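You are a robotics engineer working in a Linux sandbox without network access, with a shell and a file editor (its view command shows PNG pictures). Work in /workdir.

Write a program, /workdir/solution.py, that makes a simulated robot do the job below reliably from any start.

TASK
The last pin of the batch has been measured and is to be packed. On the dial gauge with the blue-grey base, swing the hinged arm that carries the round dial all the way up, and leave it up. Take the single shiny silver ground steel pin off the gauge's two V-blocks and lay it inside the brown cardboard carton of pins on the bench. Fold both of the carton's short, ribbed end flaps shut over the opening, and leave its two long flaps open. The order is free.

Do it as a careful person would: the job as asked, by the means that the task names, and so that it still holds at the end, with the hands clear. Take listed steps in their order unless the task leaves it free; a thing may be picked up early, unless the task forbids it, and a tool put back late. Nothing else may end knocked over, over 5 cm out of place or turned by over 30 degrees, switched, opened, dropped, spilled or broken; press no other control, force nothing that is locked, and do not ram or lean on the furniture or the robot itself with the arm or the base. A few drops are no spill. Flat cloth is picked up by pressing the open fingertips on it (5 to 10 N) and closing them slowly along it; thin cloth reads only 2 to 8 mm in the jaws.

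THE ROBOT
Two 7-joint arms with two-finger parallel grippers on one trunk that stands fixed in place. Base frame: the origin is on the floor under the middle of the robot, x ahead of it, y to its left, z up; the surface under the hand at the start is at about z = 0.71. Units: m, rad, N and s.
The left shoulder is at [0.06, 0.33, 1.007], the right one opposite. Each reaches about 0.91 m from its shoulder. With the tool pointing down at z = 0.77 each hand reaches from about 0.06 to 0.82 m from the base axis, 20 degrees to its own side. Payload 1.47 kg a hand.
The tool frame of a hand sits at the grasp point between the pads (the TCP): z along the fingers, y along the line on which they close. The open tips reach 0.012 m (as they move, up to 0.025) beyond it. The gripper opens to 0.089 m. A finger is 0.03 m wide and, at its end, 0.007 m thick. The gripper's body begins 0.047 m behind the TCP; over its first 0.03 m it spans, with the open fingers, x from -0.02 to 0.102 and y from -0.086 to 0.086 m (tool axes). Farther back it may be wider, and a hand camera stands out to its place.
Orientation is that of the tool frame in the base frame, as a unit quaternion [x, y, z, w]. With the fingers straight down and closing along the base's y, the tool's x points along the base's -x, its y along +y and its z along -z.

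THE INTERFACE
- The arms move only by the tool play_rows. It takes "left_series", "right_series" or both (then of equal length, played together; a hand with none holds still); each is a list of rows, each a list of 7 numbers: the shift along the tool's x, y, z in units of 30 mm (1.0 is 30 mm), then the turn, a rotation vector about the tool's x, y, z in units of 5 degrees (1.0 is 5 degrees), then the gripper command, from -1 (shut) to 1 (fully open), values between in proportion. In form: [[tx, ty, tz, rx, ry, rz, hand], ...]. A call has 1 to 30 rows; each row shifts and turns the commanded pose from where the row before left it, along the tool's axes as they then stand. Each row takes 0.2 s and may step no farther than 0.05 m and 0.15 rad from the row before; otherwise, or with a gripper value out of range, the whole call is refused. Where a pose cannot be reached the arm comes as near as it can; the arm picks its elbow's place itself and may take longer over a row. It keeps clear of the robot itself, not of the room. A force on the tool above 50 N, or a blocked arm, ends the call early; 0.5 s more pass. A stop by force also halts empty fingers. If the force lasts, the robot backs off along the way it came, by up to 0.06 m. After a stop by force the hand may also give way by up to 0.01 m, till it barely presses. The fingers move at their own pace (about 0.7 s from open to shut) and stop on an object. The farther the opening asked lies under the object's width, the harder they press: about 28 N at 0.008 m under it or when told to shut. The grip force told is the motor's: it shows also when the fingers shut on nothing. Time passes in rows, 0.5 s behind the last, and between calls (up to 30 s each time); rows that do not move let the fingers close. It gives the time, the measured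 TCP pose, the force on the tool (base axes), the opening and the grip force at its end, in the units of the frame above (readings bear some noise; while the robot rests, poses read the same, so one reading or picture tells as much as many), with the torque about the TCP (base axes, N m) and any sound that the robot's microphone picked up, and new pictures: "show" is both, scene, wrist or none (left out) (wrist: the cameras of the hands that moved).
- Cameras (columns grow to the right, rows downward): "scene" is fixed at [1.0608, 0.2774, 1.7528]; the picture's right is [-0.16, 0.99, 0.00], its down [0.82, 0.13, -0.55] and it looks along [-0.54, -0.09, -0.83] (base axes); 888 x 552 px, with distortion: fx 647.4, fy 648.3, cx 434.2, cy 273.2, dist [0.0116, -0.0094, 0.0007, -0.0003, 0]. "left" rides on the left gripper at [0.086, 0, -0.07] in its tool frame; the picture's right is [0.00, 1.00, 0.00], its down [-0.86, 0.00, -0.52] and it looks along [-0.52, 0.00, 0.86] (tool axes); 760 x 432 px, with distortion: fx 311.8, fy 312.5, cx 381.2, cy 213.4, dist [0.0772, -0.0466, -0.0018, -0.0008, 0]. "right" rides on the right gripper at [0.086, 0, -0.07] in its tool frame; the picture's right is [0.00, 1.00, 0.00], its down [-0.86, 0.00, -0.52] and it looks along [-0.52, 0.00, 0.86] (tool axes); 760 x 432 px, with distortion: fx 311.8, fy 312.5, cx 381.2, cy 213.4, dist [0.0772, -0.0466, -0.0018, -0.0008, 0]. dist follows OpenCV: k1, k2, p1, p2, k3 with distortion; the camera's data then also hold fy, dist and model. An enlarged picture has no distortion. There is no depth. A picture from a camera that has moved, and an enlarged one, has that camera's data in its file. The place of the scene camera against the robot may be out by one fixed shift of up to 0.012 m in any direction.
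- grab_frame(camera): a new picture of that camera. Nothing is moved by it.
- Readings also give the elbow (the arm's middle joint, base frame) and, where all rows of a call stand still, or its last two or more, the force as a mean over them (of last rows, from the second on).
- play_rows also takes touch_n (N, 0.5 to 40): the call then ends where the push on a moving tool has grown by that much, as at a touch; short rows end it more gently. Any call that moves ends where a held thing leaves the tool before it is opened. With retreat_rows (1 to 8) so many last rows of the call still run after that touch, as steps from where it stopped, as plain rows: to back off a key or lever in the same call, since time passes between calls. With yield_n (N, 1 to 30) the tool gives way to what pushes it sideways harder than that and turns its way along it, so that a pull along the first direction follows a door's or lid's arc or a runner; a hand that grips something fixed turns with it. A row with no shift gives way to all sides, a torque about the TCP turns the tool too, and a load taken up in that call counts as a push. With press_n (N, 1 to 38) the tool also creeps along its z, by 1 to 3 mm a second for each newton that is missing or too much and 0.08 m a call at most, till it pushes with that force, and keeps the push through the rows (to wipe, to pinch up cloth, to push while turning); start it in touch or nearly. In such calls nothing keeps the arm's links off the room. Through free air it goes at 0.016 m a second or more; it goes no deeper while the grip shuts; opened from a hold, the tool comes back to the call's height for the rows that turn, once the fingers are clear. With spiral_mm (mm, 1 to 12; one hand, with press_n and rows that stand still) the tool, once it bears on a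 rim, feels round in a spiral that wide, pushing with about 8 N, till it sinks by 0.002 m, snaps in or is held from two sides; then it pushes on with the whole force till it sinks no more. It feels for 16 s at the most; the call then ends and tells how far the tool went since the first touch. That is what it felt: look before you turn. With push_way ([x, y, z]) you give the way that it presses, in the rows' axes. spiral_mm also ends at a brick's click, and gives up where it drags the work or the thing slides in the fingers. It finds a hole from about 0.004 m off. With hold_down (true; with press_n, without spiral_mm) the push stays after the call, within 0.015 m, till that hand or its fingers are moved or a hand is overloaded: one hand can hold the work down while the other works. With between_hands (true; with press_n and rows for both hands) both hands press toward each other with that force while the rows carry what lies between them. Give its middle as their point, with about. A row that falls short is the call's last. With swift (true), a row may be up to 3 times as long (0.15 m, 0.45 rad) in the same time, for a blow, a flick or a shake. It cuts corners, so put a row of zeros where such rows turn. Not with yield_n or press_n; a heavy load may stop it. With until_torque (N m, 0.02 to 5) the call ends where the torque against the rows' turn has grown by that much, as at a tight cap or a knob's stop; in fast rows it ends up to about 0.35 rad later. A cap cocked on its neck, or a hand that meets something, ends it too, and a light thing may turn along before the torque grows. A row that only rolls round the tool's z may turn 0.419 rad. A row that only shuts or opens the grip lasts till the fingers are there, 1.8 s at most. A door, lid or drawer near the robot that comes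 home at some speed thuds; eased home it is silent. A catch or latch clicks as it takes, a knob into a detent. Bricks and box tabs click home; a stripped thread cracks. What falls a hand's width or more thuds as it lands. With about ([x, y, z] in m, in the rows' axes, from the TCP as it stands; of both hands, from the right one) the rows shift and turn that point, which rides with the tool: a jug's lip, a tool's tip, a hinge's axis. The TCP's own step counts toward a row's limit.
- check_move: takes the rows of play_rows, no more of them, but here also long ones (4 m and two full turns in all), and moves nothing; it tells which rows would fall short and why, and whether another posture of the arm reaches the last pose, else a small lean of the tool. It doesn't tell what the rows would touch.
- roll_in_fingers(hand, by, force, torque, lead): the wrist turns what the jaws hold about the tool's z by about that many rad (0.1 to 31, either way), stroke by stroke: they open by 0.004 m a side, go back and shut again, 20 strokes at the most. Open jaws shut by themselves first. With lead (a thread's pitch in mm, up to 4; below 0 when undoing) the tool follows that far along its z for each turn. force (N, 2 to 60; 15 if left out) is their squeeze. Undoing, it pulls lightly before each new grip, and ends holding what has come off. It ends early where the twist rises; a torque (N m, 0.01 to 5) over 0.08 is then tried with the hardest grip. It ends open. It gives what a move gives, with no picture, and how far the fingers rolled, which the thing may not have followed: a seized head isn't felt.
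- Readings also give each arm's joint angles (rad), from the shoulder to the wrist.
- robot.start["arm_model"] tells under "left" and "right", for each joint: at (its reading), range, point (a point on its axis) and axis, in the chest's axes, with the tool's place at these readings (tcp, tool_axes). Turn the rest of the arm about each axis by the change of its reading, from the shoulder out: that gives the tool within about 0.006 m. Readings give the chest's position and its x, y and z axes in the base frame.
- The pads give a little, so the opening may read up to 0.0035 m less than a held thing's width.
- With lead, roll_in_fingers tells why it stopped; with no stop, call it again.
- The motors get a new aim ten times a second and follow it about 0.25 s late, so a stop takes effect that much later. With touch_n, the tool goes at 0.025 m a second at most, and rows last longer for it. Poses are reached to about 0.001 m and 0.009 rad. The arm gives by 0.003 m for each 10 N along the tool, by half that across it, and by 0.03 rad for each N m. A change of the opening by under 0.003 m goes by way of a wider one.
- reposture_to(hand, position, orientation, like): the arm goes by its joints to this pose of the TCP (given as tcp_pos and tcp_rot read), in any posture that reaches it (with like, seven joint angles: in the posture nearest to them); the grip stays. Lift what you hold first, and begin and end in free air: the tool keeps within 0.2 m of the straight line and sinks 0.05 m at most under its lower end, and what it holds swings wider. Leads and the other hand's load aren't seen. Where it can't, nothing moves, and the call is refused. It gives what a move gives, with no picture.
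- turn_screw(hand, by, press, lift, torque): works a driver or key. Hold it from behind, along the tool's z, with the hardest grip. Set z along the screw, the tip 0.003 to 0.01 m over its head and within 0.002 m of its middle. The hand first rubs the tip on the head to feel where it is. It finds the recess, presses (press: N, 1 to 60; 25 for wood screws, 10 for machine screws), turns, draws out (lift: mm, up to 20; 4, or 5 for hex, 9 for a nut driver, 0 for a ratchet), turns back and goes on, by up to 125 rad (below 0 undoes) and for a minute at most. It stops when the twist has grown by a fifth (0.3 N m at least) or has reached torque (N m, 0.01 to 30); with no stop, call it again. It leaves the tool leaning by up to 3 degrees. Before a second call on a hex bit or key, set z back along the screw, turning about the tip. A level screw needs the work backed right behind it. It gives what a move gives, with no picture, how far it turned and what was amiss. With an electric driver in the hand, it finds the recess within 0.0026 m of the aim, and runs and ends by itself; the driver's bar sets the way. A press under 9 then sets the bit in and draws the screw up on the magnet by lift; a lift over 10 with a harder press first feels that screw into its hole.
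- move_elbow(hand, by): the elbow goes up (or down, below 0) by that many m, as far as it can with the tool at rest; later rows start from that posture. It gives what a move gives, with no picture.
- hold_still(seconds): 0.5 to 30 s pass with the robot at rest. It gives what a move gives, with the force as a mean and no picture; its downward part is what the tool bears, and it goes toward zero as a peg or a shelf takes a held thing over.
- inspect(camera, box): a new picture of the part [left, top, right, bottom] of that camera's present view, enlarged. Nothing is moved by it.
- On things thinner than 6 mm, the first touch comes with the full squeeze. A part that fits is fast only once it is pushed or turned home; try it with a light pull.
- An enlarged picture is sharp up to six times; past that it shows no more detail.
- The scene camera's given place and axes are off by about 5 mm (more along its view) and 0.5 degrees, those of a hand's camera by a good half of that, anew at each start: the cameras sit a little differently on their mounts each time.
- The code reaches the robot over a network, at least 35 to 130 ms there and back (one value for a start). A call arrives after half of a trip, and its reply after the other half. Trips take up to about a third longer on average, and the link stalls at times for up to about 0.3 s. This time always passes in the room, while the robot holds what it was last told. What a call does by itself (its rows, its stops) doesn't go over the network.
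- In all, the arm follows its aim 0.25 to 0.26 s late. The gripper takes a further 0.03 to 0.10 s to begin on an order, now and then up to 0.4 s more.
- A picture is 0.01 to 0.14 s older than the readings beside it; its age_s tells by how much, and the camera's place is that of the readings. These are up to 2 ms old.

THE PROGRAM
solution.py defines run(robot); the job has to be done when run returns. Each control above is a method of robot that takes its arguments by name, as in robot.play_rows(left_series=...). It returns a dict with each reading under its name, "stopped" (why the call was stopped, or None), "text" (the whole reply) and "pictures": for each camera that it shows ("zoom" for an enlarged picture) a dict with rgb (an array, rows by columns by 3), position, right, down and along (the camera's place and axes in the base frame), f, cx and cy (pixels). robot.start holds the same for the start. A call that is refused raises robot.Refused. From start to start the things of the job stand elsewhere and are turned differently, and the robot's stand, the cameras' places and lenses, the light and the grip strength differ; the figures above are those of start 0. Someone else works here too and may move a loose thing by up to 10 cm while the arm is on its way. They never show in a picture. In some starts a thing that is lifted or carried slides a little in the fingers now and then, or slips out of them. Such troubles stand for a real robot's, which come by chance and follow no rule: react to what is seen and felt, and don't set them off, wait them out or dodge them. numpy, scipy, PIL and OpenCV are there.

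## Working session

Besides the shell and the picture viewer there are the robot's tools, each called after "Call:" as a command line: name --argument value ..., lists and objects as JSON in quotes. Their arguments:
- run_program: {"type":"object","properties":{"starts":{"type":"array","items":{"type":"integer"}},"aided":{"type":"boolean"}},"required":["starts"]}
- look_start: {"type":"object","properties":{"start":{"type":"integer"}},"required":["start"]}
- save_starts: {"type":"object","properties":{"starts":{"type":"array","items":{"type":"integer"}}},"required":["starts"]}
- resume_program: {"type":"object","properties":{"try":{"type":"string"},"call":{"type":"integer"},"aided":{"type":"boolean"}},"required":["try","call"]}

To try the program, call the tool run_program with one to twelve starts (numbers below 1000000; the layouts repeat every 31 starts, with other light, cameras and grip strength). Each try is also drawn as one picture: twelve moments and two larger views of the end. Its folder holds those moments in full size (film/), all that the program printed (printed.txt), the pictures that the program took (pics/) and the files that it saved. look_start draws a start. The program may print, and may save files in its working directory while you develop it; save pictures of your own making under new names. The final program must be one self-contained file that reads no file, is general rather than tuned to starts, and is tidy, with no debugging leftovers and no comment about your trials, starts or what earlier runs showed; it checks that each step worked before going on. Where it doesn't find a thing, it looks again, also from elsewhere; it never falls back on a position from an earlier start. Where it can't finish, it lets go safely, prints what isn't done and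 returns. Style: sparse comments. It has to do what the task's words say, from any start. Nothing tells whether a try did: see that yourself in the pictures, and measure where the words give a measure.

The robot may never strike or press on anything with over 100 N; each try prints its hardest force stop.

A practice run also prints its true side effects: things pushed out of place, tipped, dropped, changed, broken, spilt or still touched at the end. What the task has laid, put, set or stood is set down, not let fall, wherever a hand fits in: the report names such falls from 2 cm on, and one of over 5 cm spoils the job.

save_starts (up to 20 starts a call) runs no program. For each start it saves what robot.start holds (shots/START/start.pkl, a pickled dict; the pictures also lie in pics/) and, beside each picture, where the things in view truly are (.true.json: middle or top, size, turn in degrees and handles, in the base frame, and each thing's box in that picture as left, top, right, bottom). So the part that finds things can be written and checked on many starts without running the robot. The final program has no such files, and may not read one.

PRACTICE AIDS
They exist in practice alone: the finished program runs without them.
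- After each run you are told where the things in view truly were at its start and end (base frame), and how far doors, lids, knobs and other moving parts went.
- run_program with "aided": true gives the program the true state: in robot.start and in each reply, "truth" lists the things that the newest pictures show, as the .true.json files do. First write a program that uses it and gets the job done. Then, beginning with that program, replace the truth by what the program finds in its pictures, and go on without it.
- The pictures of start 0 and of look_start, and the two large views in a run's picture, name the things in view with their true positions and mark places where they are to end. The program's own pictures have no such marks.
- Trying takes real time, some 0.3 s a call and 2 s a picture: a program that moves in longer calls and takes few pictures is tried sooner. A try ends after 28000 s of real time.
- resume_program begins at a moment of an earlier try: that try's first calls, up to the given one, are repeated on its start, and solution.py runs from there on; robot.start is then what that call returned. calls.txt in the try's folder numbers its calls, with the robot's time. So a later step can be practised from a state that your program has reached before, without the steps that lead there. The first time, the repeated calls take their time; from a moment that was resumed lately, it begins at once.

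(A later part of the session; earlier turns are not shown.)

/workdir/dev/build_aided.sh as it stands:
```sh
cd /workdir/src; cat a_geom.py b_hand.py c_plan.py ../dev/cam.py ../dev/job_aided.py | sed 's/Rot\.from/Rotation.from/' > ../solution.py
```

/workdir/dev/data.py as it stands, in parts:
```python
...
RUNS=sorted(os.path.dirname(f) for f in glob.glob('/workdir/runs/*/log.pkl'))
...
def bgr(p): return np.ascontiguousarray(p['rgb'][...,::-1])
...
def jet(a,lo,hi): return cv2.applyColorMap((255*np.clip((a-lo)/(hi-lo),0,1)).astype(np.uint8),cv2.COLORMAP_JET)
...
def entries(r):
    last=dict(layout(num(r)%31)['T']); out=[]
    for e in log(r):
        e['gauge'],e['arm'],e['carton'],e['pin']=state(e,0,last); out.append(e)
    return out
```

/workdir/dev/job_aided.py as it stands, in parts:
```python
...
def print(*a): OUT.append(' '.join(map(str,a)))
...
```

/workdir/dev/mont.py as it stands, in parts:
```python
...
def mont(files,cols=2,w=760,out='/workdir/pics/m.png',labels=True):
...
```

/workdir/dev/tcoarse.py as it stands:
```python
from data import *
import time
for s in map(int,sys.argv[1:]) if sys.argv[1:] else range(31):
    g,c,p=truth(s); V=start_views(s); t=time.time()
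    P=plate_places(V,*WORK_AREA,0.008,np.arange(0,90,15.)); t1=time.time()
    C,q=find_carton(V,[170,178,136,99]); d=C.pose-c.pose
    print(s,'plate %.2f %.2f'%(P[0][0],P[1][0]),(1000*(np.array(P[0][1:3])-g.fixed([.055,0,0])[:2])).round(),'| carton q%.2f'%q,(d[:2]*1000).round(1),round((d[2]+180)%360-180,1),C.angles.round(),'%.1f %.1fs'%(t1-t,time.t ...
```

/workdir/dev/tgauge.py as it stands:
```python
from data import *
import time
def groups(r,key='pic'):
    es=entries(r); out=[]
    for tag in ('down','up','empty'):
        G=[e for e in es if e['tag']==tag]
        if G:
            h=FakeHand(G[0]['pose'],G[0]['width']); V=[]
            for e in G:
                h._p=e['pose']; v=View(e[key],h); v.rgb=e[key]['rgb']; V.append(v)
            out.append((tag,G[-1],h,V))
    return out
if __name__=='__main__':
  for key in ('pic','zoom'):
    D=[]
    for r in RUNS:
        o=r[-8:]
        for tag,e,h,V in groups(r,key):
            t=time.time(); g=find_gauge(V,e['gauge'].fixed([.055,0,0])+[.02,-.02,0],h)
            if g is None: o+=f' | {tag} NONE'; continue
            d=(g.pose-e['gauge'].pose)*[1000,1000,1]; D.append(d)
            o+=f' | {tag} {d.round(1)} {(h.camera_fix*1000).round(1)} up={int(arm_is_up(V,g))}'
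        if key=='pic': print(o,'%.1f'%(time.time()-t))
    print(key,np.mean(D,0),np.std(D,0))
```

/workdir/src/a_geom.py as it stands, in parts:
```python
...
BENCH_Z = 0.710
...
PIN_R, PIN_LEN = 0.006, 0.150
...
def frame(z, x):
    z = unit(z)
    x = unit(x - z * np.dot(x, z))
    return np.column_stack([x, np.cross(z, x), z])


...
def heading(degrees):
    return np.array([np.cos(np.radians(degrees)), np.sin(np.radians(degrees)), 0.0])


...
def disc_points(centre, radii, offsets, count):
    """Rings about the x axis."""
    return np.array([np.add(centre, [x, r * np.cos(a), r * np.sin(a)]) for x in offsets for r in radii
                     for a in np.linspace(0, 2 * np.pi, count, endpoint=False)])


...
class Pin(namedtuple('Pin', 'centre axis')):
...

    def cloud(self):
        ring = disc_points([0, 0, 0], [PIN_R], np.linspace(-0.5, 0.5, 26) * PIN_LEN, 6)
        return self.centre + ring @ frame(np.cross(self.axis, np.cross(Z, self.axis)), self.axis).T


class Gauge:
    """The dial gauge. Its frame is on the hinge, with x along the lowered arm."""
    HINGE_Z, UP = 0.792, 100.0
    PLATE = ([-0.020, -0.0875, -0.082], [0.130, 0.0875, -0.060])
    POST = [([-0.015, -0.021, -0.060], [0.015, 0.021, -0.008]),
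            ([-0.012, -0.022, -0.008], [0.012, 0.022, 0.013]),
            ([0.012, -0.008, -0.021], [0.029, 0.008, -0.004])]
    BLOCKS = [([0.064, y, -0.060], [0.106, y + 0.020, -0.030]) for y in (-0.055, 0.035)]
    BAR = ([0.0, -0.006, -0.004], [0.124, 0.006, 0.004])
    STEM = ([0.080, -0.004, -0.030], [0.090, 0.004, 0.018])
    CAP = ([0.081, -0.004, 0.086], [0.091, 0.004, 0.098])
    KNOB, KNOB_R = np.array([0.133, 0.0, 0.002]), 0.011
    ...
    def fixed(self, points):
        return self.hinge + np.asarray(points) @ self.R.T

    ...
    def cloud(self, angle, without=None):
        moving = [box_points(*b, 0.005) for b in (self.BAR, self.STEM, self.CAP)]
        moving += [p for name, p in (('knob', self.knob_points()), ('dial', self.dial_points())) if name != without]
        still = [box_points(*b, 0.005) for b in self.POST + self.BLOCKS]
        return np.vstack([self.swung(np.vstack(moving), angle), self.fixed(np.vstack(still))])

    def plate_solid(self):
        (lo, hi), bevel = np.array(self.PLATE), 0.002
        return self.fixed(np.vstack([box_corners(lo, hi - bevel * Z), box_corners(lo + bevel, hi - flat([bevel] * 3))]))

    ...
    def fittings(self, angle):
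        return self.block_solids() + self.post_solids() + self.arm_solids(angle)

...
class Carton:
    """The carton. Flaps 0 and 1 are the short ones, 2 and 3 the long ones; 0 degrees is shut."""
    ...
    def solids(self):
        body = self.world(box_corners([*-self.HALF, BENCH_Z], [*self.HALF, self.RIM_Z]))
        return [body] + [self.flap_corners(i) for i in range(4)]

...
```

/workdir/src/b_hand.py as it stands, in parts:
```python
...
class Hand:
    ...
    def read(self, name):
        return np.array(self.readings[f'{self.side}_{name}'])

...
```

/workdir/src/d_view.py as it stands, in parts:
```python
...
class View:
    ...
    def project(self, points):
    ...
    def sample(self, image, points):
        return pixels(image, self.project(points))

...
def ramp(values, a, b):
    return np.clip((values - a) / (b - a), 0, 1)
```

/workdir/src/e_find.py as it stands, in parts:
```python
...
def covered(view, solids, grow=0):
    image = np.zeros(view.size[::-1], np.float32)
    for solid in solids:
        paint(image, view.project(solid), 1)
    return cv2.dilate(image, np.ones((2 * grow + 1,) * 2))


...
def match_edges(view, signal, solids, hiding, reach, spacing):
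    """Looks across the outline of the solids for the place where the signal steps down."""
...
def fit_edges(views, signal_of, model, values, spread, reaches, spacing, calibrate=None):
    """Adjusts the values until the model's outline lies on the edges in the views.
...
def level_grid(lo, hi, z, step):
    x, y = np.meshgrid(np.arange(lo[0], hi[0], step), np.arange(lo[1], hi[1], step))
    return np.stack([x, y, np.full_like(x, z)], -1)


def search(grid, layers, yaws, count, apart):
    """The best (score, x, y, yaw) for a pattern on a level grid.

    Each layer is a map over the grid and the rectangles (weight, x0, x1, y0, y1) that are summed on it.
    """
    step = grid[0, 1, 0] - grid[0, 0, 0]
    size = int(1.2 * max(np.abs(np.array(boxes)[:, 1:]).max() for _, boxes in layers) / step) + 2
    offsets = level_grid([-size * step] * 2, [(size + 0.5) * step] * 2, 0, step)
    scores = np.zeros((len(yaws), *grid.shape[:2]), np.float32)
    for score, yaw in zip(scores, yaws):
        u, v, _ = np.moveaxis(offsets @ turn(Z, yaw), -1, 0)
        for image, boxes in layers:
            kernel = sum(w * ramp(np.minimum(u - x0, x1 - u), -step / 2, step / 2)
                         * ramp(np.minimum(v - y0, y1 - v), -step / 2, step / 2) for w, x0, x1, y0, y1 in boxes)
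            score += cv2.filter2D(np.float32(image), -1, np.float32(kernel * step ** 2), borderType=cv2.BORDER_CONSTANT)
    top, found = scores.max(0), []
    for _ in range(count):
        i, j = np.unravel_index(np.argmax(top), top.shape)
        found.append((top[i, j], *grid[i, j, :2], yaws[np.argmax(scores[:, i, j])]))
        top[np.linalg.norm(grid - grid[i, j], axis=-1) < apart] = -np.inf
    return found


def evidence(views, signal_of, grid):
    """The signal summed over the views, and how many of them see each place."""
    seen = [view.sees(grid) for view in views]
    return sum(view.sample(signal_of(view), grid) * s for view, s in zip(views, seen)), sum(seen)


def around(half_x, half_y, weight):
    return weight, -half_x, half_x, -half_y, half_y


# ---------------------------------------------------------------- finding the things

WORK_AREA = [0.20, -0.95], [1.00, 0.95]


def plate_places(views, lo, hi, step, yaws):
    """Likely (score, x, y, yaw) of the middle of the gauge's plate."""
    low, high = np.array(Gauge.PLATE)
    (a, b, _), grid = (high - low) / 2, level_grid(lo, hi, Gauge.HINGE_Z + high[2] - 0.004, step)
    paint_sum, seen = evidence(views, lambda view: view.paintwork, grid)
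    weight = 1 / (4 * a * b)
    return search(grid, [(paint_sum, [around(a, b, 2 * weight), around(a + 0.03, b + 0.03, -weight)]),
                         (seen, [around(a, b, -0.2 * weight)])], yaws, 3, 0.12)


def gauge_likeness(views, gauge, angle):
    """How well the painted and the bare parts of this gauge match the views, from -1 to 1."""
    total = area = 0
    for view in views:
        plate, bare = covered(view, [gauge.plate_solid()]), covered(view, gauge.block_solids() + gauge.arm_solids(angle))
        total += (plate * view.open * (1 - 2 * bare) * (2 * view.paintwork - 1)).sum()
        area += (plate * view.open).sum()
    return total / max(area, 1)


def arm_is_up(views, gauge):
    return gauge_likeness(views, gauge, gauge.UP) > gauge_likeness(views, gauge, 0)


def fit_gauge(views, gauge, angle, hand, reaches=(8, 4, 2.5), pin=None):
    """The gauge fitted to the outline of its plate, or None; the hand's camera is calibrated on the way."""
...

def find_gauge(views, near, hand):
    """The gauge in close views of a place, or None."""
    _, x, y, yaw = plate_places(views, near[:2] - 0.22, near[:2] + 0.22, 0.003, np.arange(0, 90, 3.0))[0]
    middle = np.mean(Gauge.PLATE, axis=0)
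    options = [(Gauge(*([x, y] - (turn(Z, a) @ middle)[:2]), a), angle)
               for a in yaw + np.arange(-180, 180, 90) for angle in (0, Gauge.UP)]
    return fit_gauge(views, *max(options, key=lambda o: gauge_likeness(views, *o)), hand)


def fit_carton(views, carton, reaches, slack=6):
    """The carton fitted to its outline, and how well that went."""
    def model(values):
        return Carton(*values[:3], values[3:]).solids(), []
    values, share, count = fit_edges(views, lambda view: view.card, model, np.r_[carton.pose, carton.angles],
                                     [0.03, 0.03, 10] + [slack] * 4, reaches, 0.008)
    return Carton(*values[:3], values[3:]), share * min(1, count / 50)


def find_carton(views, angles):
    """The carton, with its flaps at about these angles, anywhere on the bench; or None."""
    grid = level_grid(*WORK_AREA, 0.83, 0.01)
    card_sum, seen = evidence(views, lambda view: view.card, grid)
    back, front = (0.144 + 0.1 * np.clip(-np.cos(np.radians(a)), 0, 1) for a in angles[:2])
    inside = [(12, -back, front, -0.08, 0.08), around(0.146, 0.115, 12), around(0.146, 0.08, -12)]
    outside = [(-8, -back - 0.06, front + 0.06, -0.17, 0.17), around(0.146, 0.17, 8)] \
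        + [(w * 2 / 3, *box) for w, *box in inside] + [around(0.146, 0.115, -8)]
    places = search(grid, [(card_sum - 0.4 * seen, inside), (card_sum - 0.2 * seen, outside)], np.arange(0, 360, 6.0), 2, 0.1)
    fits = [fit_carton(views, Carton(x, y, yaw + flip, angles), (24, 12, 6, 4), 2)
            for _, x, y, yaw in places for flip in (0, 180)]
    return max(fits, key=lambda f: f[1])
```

View /workdir/pics/m.png

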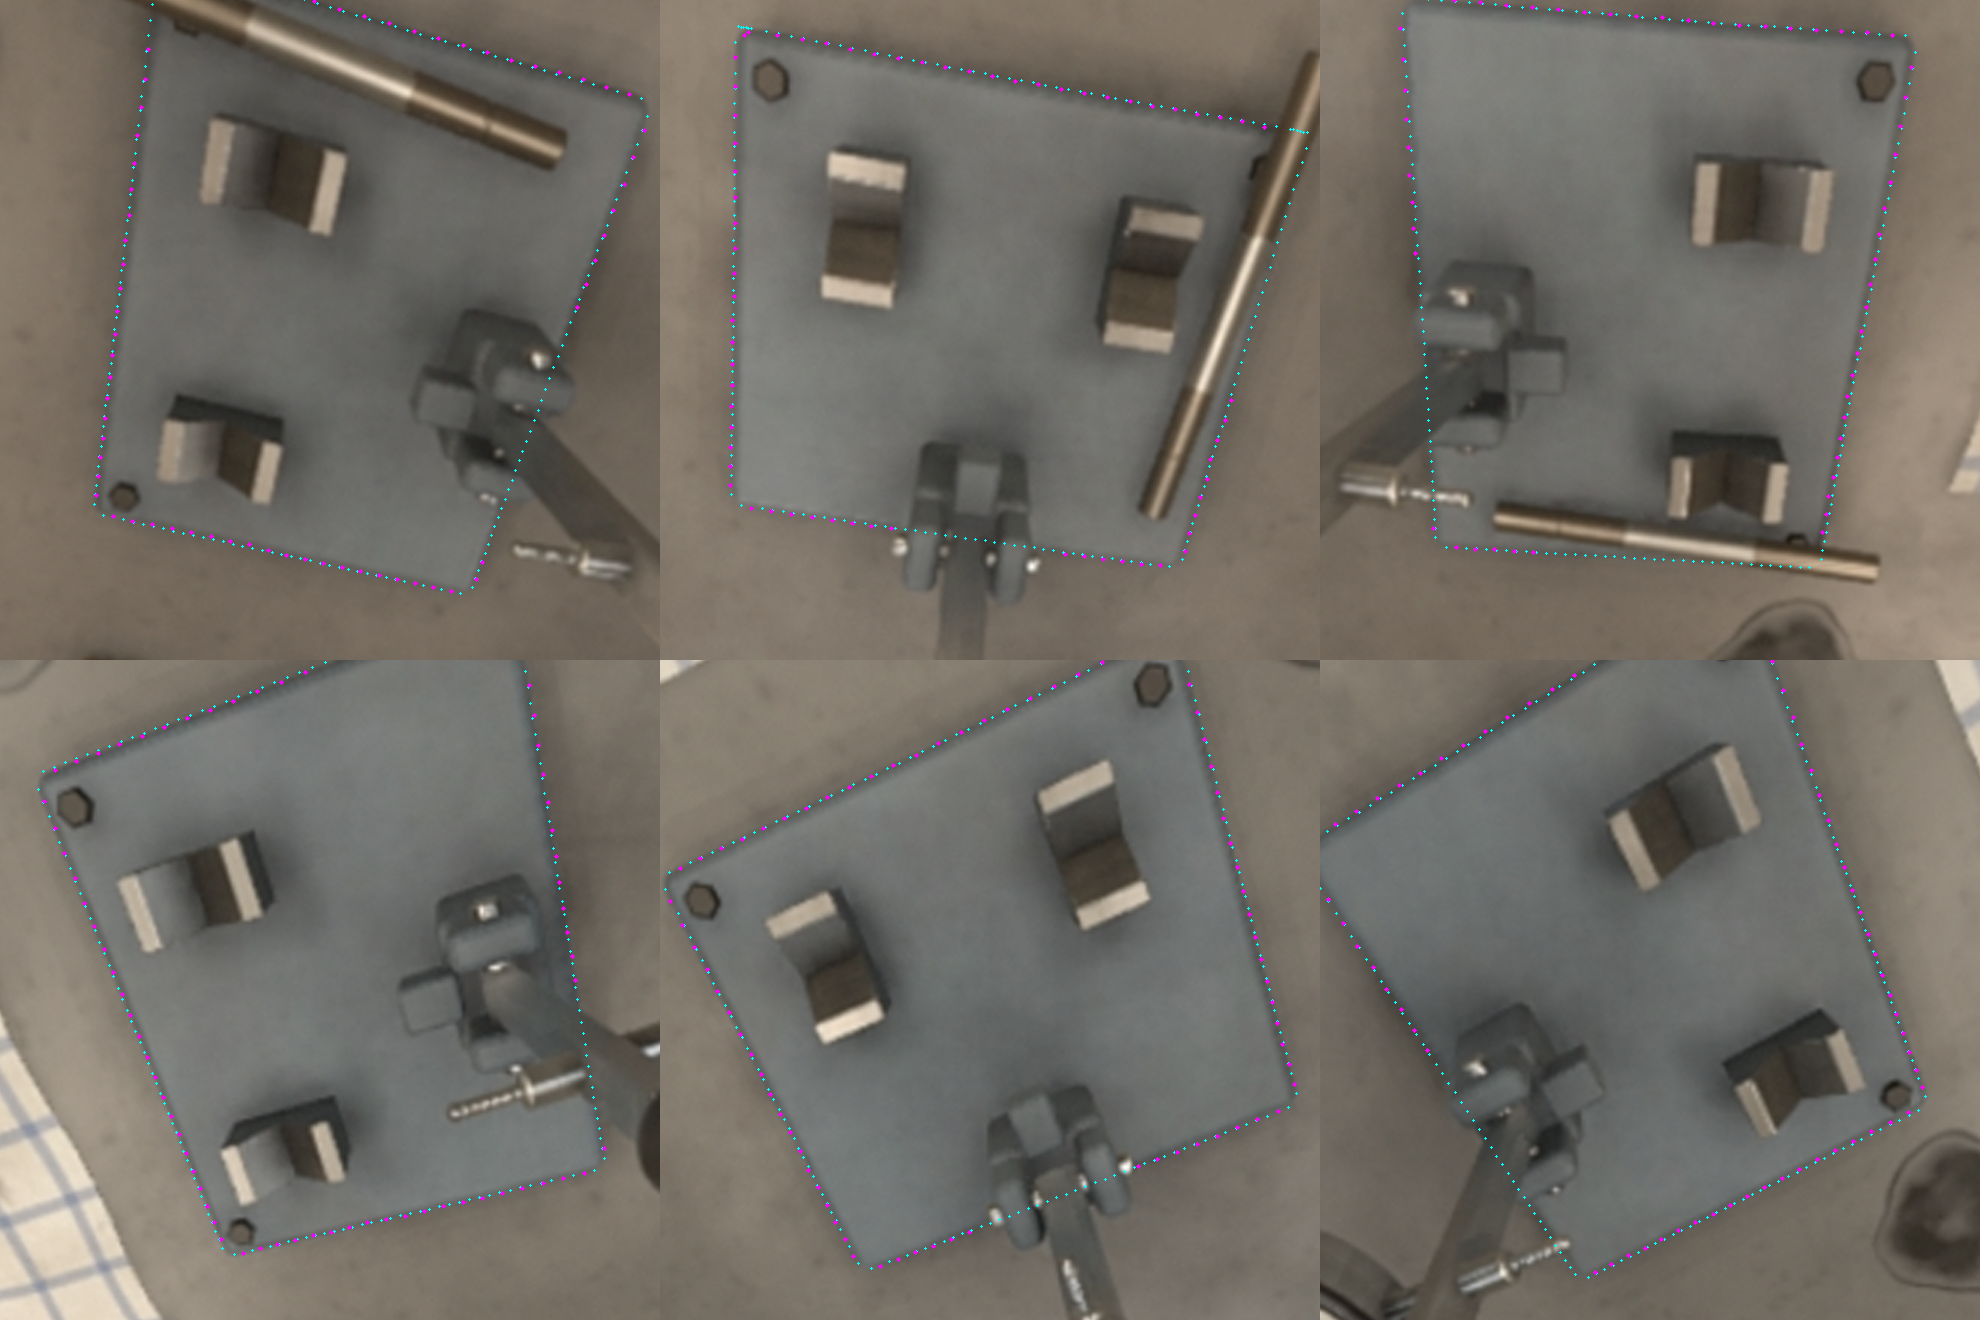

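```bash
cd /workdir/src; python3 - <<'E'
s=open('a_geom.py').read()
s=s.replace("PLATE = ([-0.020, -0.0875, -0.082], [0.130, 0.0875, -0.060])","PLATE = ([-0.025, -0.090, -0.082], [0.130, 0.090, -0.060])").replace("np.array(self.PLATE), 0.002","np.array(self.PLATE), 0.003")
open('a_geom.py','w').write(s)
s=open('e_find.py').read()
s=s.replace("size = int(1.2 * max(np.abs(np.array(boxes)[:, 1:]).max() for _, boxes in layers) / step) + 2",
"size = 2 + int(max(np.hypot(max(-x0, x1), max(-y0, y1)) for _, boxes in layers for _, x0, x1, y0, y1 in boxes) / step)")
a=s.index('def around'); b=s.index('def gauge_likeness')
s=s[:a]+'''def around(half_x, half_y, weight):
    return weight, -half_x, half_x, -half_y, half_y


def footprint(box, margin, weight):
    lo, hi = box
    return weight, lo[0] - margin, hi[0] + margin, lo[1] - margin, hi[1] + margin


# ---------------------------------------------------------------- finding the things

WORK_AREA = [0.20, -0.95], [1.00, 0.95]


def gauge_guesses(views, lo, hi, step, yaw_step):
    """Likely gauges, best first: a painted plate of the right size with two bare blocks on it."""
    plate, blocks = (level_grid(lo, hi, Gauge.HINGE_Z + box[1][2] - 0.003, step) for box in (Gauge.PLATE, Gauge.BLOCKS[0]))
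    painted, seen = evidence(views, lambda view: view.paintwork, plate)
    layers = [(painted, [footprint(Gauge.PLATE, 0, 72), footprint(Gauge.PLATE, 0.03, -36)]),
              (seen, [footprint(Gauge.PLATE, 0, -7)]),
              (evidence(views, lambda view: view.paintwork, blocks)[0],
               [footprint(box, margin, weight) for box in Gauge.BLOCKS for margin, weight in ((0, -180), (0.006, 90))])]
    return [Gauge(*pose) for score, *pose in search(plate, layers, np.arange(-180, 180, yaw_step), 3, 0.15) if score > 0.2]


'''+s[b:]
a=s.index('def find_gauge'); b=s.index('def fit_carton')
s=s[:a]+'''def find_gauge(views, near, hand):
    """The gauge in close views of a place, or None."""
    for guess in gauge_guesses(views, near[:2] - 0.22, near[:2] + 0.22, 0.003, 3.0)[:1]:
        return fit_gauge(views, guess, guess.UP * arm_is_up(views, guess), hand)
    return None


def pin_places(views, gauge, angle, z, lo, hi):
    """The best (score, x, y, yaw) of a pin lying at this height."""
    grid = level_grid(lo, hi, z, 0.002)
    ends, middle, beside = np.zeros((3, *grid.shape[:2]))
    for view in views:
        free = view.open * (1 - covered(view, gauge.fittings(angle), 1))
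        on_paint = cv2.erode(covered(view, [gauge.plate_solid()]), np.ones((3, 3)))
        brown = ramp(view.blue, -0.04, -0.12) * ramp(view.blue, -0.50, -0.36) * ramp(np.abs(view.green), 0.10, 0.06)
        bare = np.maximum(brown, on_paint * ramp(view.blue, 0.15, 0.05))
        bright = ramp(view.light - cv2.blur(view.light, (31, 31)), 0.05, 0.25) * (1 - brown)
        ends += view.sample(free * (0.5 * brown + 0.5 * bare - 0.35), grid)
        middle += view.sample(free * (np.maximum(bare - 0.5 * brown, bright) - 0.35), grid)
        beside += view.sample(free * bare, grid)
    weight, half = 1 / (0.65 * 0.008 * PIN_LEN * len(views)), PIN_LEN / 2
    layers = [(ends, [around(half, 0.004, weight), around(0.023, 0.004, -weight)]),
              (middle, [around(0.023, 0.004, weight)]),
              (beside, [around(half + 0.012, 0.014, -0.4 * weight), around(half + 0.002, 0.008, 0.4 * weight)])]
    return search(grid, layers, np.arange(0, 180, 2.0), 1, 0)[0]


def fit_pin(views, gauge, angle, pin):
    def model(values):
        return [Pin(values[:3], heading(values[3])).solid()], gauge.fittings(angle)
    values = np.r_[pin.centre, np.degrees(np.arctan2(pin.axis[1], pin.axis[0]))]
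    values, share, count = fit_edges(views, lambda view: -view.blue / 0.25, model, values, [0.005, 0.005, 1e-4, 3],
                                     (4, 2.5, 2.5), 0.002)
    return Pin(values[:3], heading(values[3])), share


def find_pin(views, gauge, angle, near, extent=0.24):
    """The pin on the bench, the plate, the V-blocks or the lowered arm near a place, or None."""
    options = []
    for z in (BENCH_Z, *(gauge.HINGE_Z + h for h in (gauge.PLATE[1][2], gauge.V_SEAT, gauge.BAR[1][2]))):
        score, x, y, yaw = pin_places(views, gauge, angle, z + PIN_R, near[:2] - extent, near[:2] + extent)
        options.append((score, Pin(np.array([x, y, z + PIN_R]), heading(yaw))))
    return options


'''+s[b:]
open('e_find.py','w').write(s)
s=open('a_geom.py').read()
s=s.replace('''    def cloud(self):
        ring = disc_points([0, 0, 0], [PIN_R], np.linspace(-0.5, 0.5, 26) * PIN_LEN, 6)
        return self.centre + ring @ frame(np.cross(self.axis, np.cross(Z, self.axis)), self.axis).T
''','''    def cloud(self, rings=26, count=6):
        points = disc_points([0, 0, 0], [PIN_R], np.linspace(-0.5, 0.5, rings) * PIN_LEN, count)
        return self.centre + points @ frame(np.cross(self.axis, np.cross(Z, self.axis)), self.axis).T

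    def solid(self):
        return self.cloud(2, 12)
''').replace("    BAR = (","    V_SEAT = -0.040\n    BAR = (")
open('a_geom.py','w').write(s)
E
cd ../dev; sed -i 's/P=plate_places(V,\*WORK_AREA,0.008,np.arange(0,90,15.))/P=gauge_guesses(V,*WORK_AREA,0.008,10.)/; s/.plate %.2f %.2f.%(P\[0\]\[0\],P\[1\]\[0\]),(1000\*(np.array(P\[0\]\[1:3\])-g.fixed(\[.055,0,0\])\[:2\])).round()/len(P),((P[0].pose-g.pose)*[1000,1000,1]).round()/' tcoarse.py; python3 tcoarse.py | cut -d'|' -f1 | paste -sd' '; python3 tgauge.py
```

```text
0 2 [-1. -2.  0.]  1 3 [-17. -10.   0.]  2 3 [-9. -8.  0.]  3 2 [-1.  2.  0.]  4 3 [-5. -2.  0.]  5 3 [-7. -4.  0.]  6 2 [-7. -2.  0.]  7 3 [-11.   0.   0.]  8 3 [-7. -2.  0.]  9 2 [-11.   4.   0.]  10 2 [-9. -4.  0.]  11 3 [-17.   0.   0.]  12 3 [-9. -4.  0.]  13 2 [ -9. -24.   0.]  14 2 [-7. -2.  0.]  15 3 [ -9. -10.   0.]  16 3 [-11.   0.   0.]  17 3 [-9. -2.  0.]  18 3 [-15.  -2.   0.]  19 3 [ -7. -10.   0.]  20 3 [ -7. -16.  10.]  21 3 [-15.  -4.   0.]  22 2 [  97.  -16. -180.]  23 3 [-1. -6.  0.]  24 3 [-3. -2.  0.]  25 2 [-1. -2.  0.]  26 3 [ -7. -10.   0.]  27 3 [  95.   -4. -180.]  28 3 [-17. -10.   0.]  29 2 [-9. -8.  0.]  30 2 [-9. -2.  0.] 
7_start1 | down [-1.   0.5 -0. ] [-0.1 -1.  -0.9  0.3 -3.3 -1.5] up=0 | up [-1.3  0.2 -0.1] [-0.3 -0.1 -0.4  2.  -1.9 -1. ] up=1 1.0
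_start21 | down [-0.2 -0.7  0.1] [ 2.4  1.5  1.6 -1.7  0.3 -3.5] up=0 | up [-0.2 -0.6 -0.1] [ 1.1  0.5  1.3 -5.1  3.6 -1.1] up=1 1.0
8_start2 | down [0.8 0.1 0.1] [ 0.9 -2.2 -0.2  0.3  0.3 -0.2] up=0 | up [1.  0.2 0.1] [ 0.4 -1.9  0.2  2.2  1.6  0.8] up=1 | empty [0.8 0.1 0.1] [ 0.6 -2.7  0.1 -0.1  0.6  0.2] up=0 1.0
_start30 | down [-0.9 -0.2  0. ] [-3.1  1.4  3.3  1.  -1.   0.3] up=0 | up [-1.1 -0.2 -0. ] [-2.4  1.4  3.3  0.9 -2.2 -0.8] up=1 1.0
8_start4 | down [ 0.4 -1.2  0.1] [0.3 0.8 2.4 0.1 3.2 0.6] up=0 | up [ 0.2 -1.1  0.1] [ 0.1  0.7  2.1 -0.6  3.9  0.3] up=1 0.9
8_start9 | down [-0.5  0.5  0. ] [-0.7  3.6  4.  -4.3 -3.1 -0.5] up=0 | up [-0.6  0.5  0. ] [-1.1  3.6  4.1 -4.3 -2.6 -0.5] up=1 | empty [-0.6  0.6  0.1] [-0.3  3.8  3.9 -4.2 -4.4 -1.4] up=0 1.0
_start10 | down [-1.5  0.2  0.4] [ 1.1  0.8 -2.5  0.4  3.3  1.5] up=0 | up [-1.5  0.2  0.4] [ 2.2  0.1 -2.5 -1.5  1.1  0.3] up=1 1.0
_start20 | down [ 0.1  1.1 -0.1] [-2.2 -1.  -3.2  1.6 -0.7  0.2] up=0 | up [-0.3  1.  -0.1] [-2.3  0.3 -3.1  4.6 -0.3  0.3] up=1 1.0
_start24 | down [-1.1 -0.5 -0. ] [ 1.3  0.8 -5.1  2.9  1.3  0.3] up=0 | up [-1.1 -0.6 -0. ] [ 1.7  0.5 -5.   2.3  0.1 -0.2] up=1 0.9
_start36 | down [-0.9 -0.1 -0.1] [ 0.7  1.9 -2.5 -0.4 -2.3 -1.3] up=0 | up [-0.8 -0.2 -0.2] [ 0.6  2.6 -2.4  1.3 -1.8 -0.7] up=1 0.9
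_start39 | down [-0.   0.3  0.1] [ 2.5 -0.3 -0.8 -0.7  1.3 -0.3] up=0 | up [-0.2  0.1  0.1] [ 2.1 -0.7 -0.5 -1.9  1.6  0.4] up=1 0.9
_start44 | down [-0.5 -0.7  0.1] [-0.3 -0.9 -1.7 -0.6  0.7  0.6] up=0 | up [-0.6 -0.7  0.2] [-0.4 -0.4 -1.2  0.7  0.8  0.4] up=1 0.9
pic [-0.4483 -0.0583  0.0525] [0.6799 0.585  0.1322]
zoom [-0.3207 -0.0689  0.0912] [0.6224 0.5962 0.1335]
```

```bash
cd /workdir/dev; cat > tpin.py <<'E'
from tgauge import *
def err(p,q):
    d=p.centre-q.centre; a=np.degrees(np.arcsin(np.cross(q.axis,p.axis)[2]*np.sign(p.axis@q.axis)))
    return 'al %5.1f ac %4.1f z %3.0f a %4.1f'%(1000*d@q.axis,1000*d@np.cross(Z,q.axis),1000*d[2],a)
if __name__=='__main__':
  for r in RUNS:
    for tag,e,h,V in groups(r):
        c=e['gauge'].fixed([.055,0,0]); g=find_gauge(V,c,h); ang=100*arm_is_up(V,g); t=time.time()
        O=find_pin(V,g,ang,c); s,p=max(O,key=lambda o:o[0]); q,sh=fit_pin(V,g,ang,p)
        there=np.linalg.norm(e['pin'].centre-c)<.2
        print(r[-8:],tag.ljust(5),np.array([o[0] for o in O]).round(2),(err(p,e['pin'])+' | '+err(q,e['pin'])) if there else '','sh %.2f'%sh,'%.1fs'%(time.time()-t))
  es=entries(RUNS[1]); G=[e for e in es if e['tag']=='bench']; V=[view(e) for e in G]; e=G[-1]
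  O=find_pin(V,e['gauge'],100,e['pin'].centre); s,p=max(O,key=lambda o:o[0]); q,sh=fit_pin(V,e['gauge'],100,p); print(np.array([o[0] for o in O]).round(2),err(p,e['pin']),err(q,e['pin']),sh)
E
python3 tpin.py
```

```text
7_start1 down  [0.38 0.55 0.45 0.12] al  -2.0 ac -1.0 z   0 a -0.0 | al  -0.8 ac -0.8 z  -0 a  0.0 sh 0.95 2.7s
7_start1 up    [0.46 0.81 0.67 0.13] al  -0.0 ac -1.0 z   0 a -0.0 | al  -0.0 ac -1.1 z   0 a  0.1 sh 0.91 2.6s
_start21 down  [0.45 0.72 0.48 0.09] al   1.0 ac  0.2 z   0 a -0.0 | al   0.7 ac -0.0 z   0 a  0.5 sh 0.98 2.6s
_start21 up    [0.48 0.72 0.49 0.08] al   1.0 ac  0.2 z   0 a -0.0 | al   0.9 ac -0.2 z   0 a  0.4 sh 0.97 2.7s
8_start2 down  [0.13 0.07 0.08 0.56] al   1.0 ac  1.0 z   0 a -0.0 | al  -0.1 ac  0.6 z   0 a  0.6 sh 0.94 2.8s
8_start2 up    [0.09 0.07 0.08 0.12]  sh 0.13 2.8s
8_start2 empty [0.12 0.06 0.07 0.13]  sh 0.17 2.8s
_start30 down  [0.26 0.72 0.33 0.12] al  -0.1 ac  1.0 z   0 a  1.0 | al  -0.0 ac  0.5 z  -0 a -0.2 sh 0.94 2.7s
_start30 up    [0.26 0.81 0.36 0.11] al  -0.1 ac  1.0 z   0 a  1.0 | al   0.1 ac  0.6 z   0 a -0.2 sh 0.92 2.8s
8_start4 down  [0.33 0.67 0.47 0.1 ] al   1.8 ac  0.8 z   0 a  0.0 | al   0.9 ac  0.5 z   0 a -0.2 sh 0.93 2.7s
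8_start4 up    [0.42 0.77 0.57 0.12] al   1.8 ac  0.8 z   0 a  0.0 | al   1.0 ac  0.2 z   0 a -0.2 sh 0.96 2.6s
8_start9 down  [0.37 0.56 0.4  0.04] al  -0.2 ac -1.4 z   0 a  0.0 | al  -0.2 ac  0.4 z   0 a -0.1 sh 0.78 2.7s
8_start9 up    [0.08 0.05 0.05 0.04]  sh 0.03 2.8s
8_start9 empty [0.09 0.05 0.05 0.04]  sh 0.04 2.8s
_start10 down  [0.22 0.48 0.31 0.11] al   1.9 ac  0.6 z   0 a  1.0 | al   0.0 ac -0.9 z   0 a -0.1 sh 0.84 2.8s
_start10 up    [0.38 0.74 0.44 0.11] al   1.9 ac  0.6 z   0 a  1.0 | al   0.1 ac -1.0 z   0 a  0.1 sh 0.88 2.7s
_start20 down  [0.14 0.49 0.18 0.1 ] al   0.9 ac -0.5 z   0 a -1.0 | al   0.9 ac  0.7 z   0 a -0.6 sh 0.99 2.9s
_start20 up    [0.24 0.79 0.37 0.1 ] al  -0.9 ac  0.5 z   0 a  1.0 | al   0.5 ac  0.8 z   0 a -0.5 sh 0.99 2.8s
_start24 down  [0.24 0.72 0.28 0.15] al  -2.1 ac -0.8 z   0 a  0.0 | al  -1.1 ac -0.2 z   0 a -0.3 sh 0.99 2.8s
_start24 up    [0.19 0.79 0.26 0.14] al  -2.1 ac -0.8 z   0 a  0.0 | al  -1.1 ac -0.3 z   0 a -0.3 sh 0.95 2.8s
_start36 down  [0.35 0.49 0.4  0.1 ] al  -2.0 ac -1.0 z   0 a -0.0 | al  -0.1 ac -0.8 z   0 a -0.1 sh 0.93 2.9s
_start36 up    [0.44 0.71 0.56 0.11] al   2.0 ac -1.0 z   0 a -0.0 | al   0.3 ac -0.6 z   0 a -0.0 sh 0.88 2.9s
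_start39 down  [0.27 0.73 0.26 0.13] al  -0.0 ac -1.0 z   0 a -0.0 | al   0.2 ac -0.8 z   0 a -0.2 sh 0.86 2.9s
_start39 up    [0.22 0.8  0.24 0.11] al  -0.0 ac -1.0 z   0 a -0.0 | al   0.2 ac -0.6 z   0 a -0.2 sh 0.87 2.8s
_start44 down  [0.13 0.41 0.15 0.1 ] al  -0.7 ac -0.8 z   0 a  1.0 | al  -0.1 ac -0.4 z   0 a  0.4 sh 0.99 3.0s
_start44 up    [0.28 0.78 0.36 0.12] al  -0.7 ac -0.8 z   0 a  1.0 | al  -0.3 ac -0.3 z   0 a  0.5 sh 0.99 2.8s
[0.31 0.1  0.03 0.06] al   2.0 ac -2.0 z   0 a  0.0 al   4.7 ac -0.2 z  -0 a  0.4 0.34854771784232363
```

```bash
cd /workdir/dev; python3 - <<'E'
from tgauge import *
es=entries(RUNS[1]); G=[e for e in es if e['tag']=='bench']+[[e for e in es if e['tag']=='pregrasp'][-1]]
ims=[]; e=G[0]; c=e['pin'].centre
grid=level_grid(c[:2]-[.11,.05],c[:2]+[.11,.05],c[2],0.0005)
for e in G:
    v=view(e); uv=v.project(grid).astype(np.float32)
    ims+=[cv2.remap(bgr(e['pic']),uv,None,1),jet(v.sample(v.blue,grid),-.35,.15),jet(v.sample(v.light,grid),-1,1)]
mont(ims,3,560)
E
```

```text
(no output)
```

View /workdir/pics/m.png

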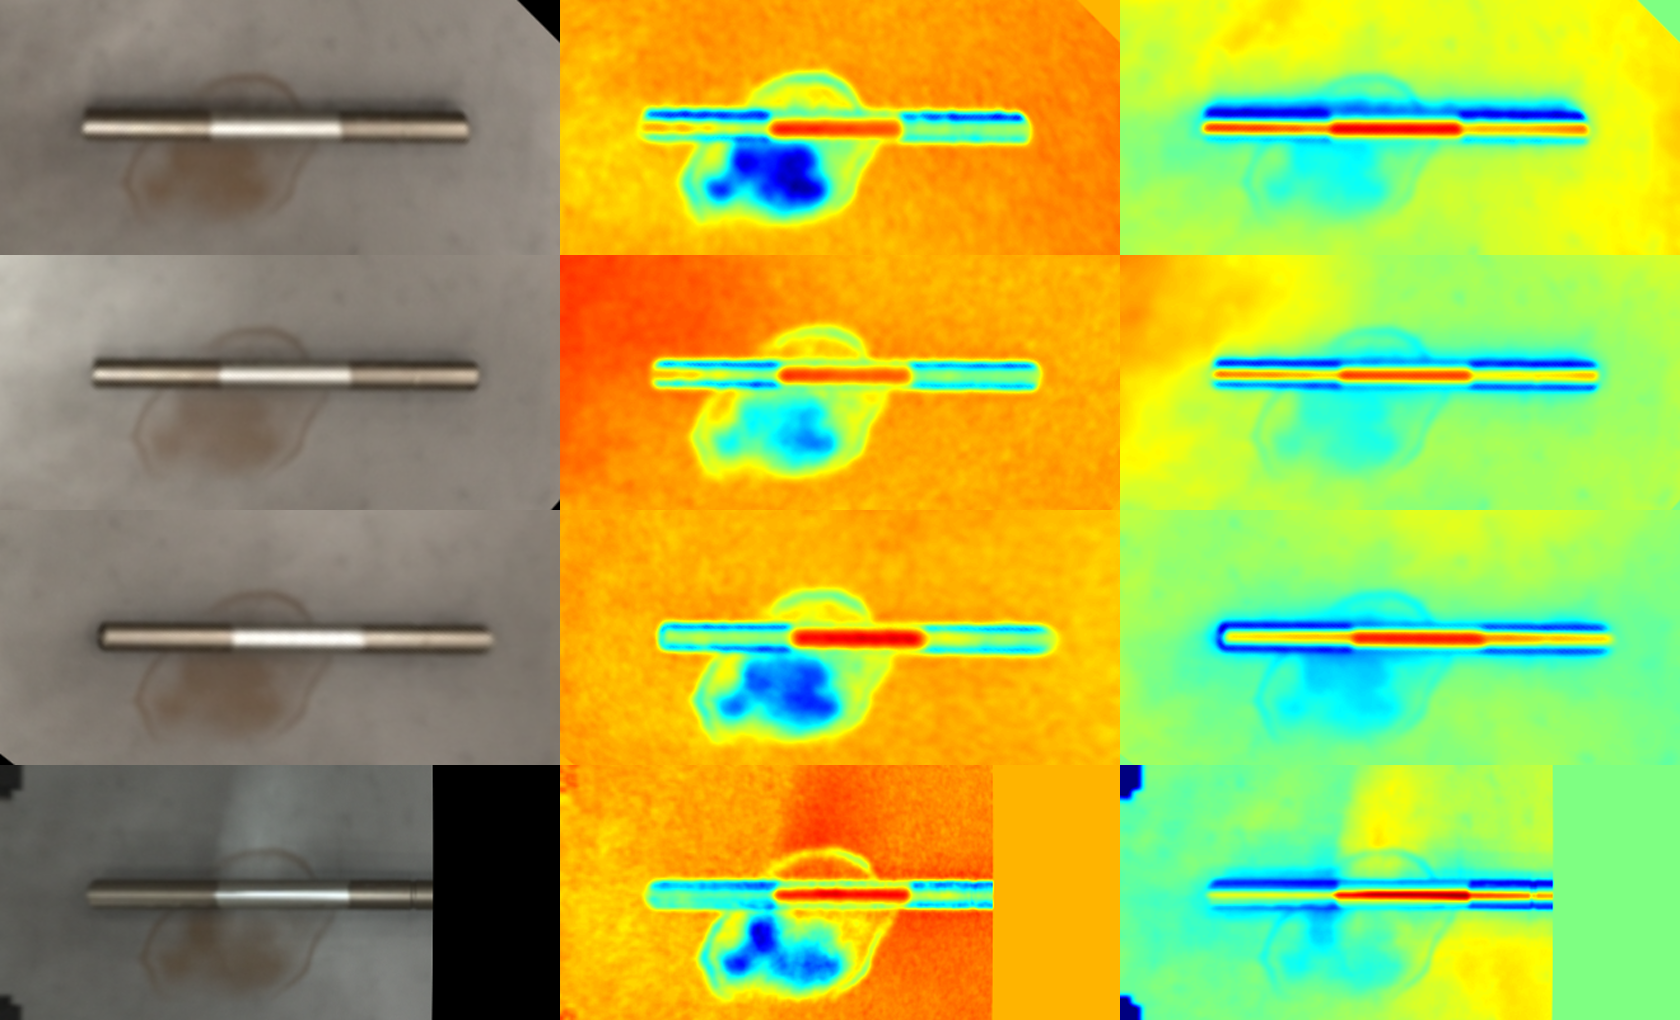

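```bash
cd /workdir/dev; cat > t.py <<'E'
from tgauge import *
data=[]
for r in RUNS:
    tag,e,h,V=groups(r)[0]; find_gauge(V,e['gauge'].fixed([.055,0,0]),h); side=e['side']
    for e in entries(r):
        if e['side']==side and e['tag'] in('packed','prefold','folded','carton'): data.append((view(e,fix=h.camera_fix),e['carton']))
print(len(data))
F0=[list(f) for f in Carton.FLAPS]; H0=Carton.HALF.copy()
def setd(x):
    x=x*0.001; F=[list(f) for f in F0]
    for i in range(4): F[i][3]+=x[i]; F[i][4]+=x[4+i//2]; F[i][1]+=x[6+i//2]; F[i][2]+=x[8+i//2]
    Carton.FLAPS=F; Carton.HALF=H0+x[10:12]
x=np.zeros(12)
for reach in (6,4):
    setd(x); E=[match_edges(v,v.card,c.solids(),[],reach,0.008) for v,c in data]
    def res(x):
        setd(x); return np.r_[np.concatenate([((v.project(e.weights@np.vstack(c.solids()))-e.found)*e.normals).sum(1) for (v,c),e in zip(data,E)]),x*0.5]
    x=least_squares(res,x,loss='soft_l1').x; print(x.round(1),np.median(np.abs(res(x))),np.median(np.abs(res(x*0))),sum(len(e.found) for e in E)/sum(e.tried for e in E))
E
python3 t.py
```

```text
22
[-9.4 -8.5 -3.8  0.7  2.1  2.5  8.9  1.4  1.8 -0.9  0.1  2.9] 0.8933421194968388 2.0296816366576342 0.8537504711647191
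[-7.5 -6.5 -4.   0.4  2.2  2.5  7.   1.4  1.5 -0.7  0.5  2.4] 0.8931028649792605 2.017146545960892 0.7409579667644184
```

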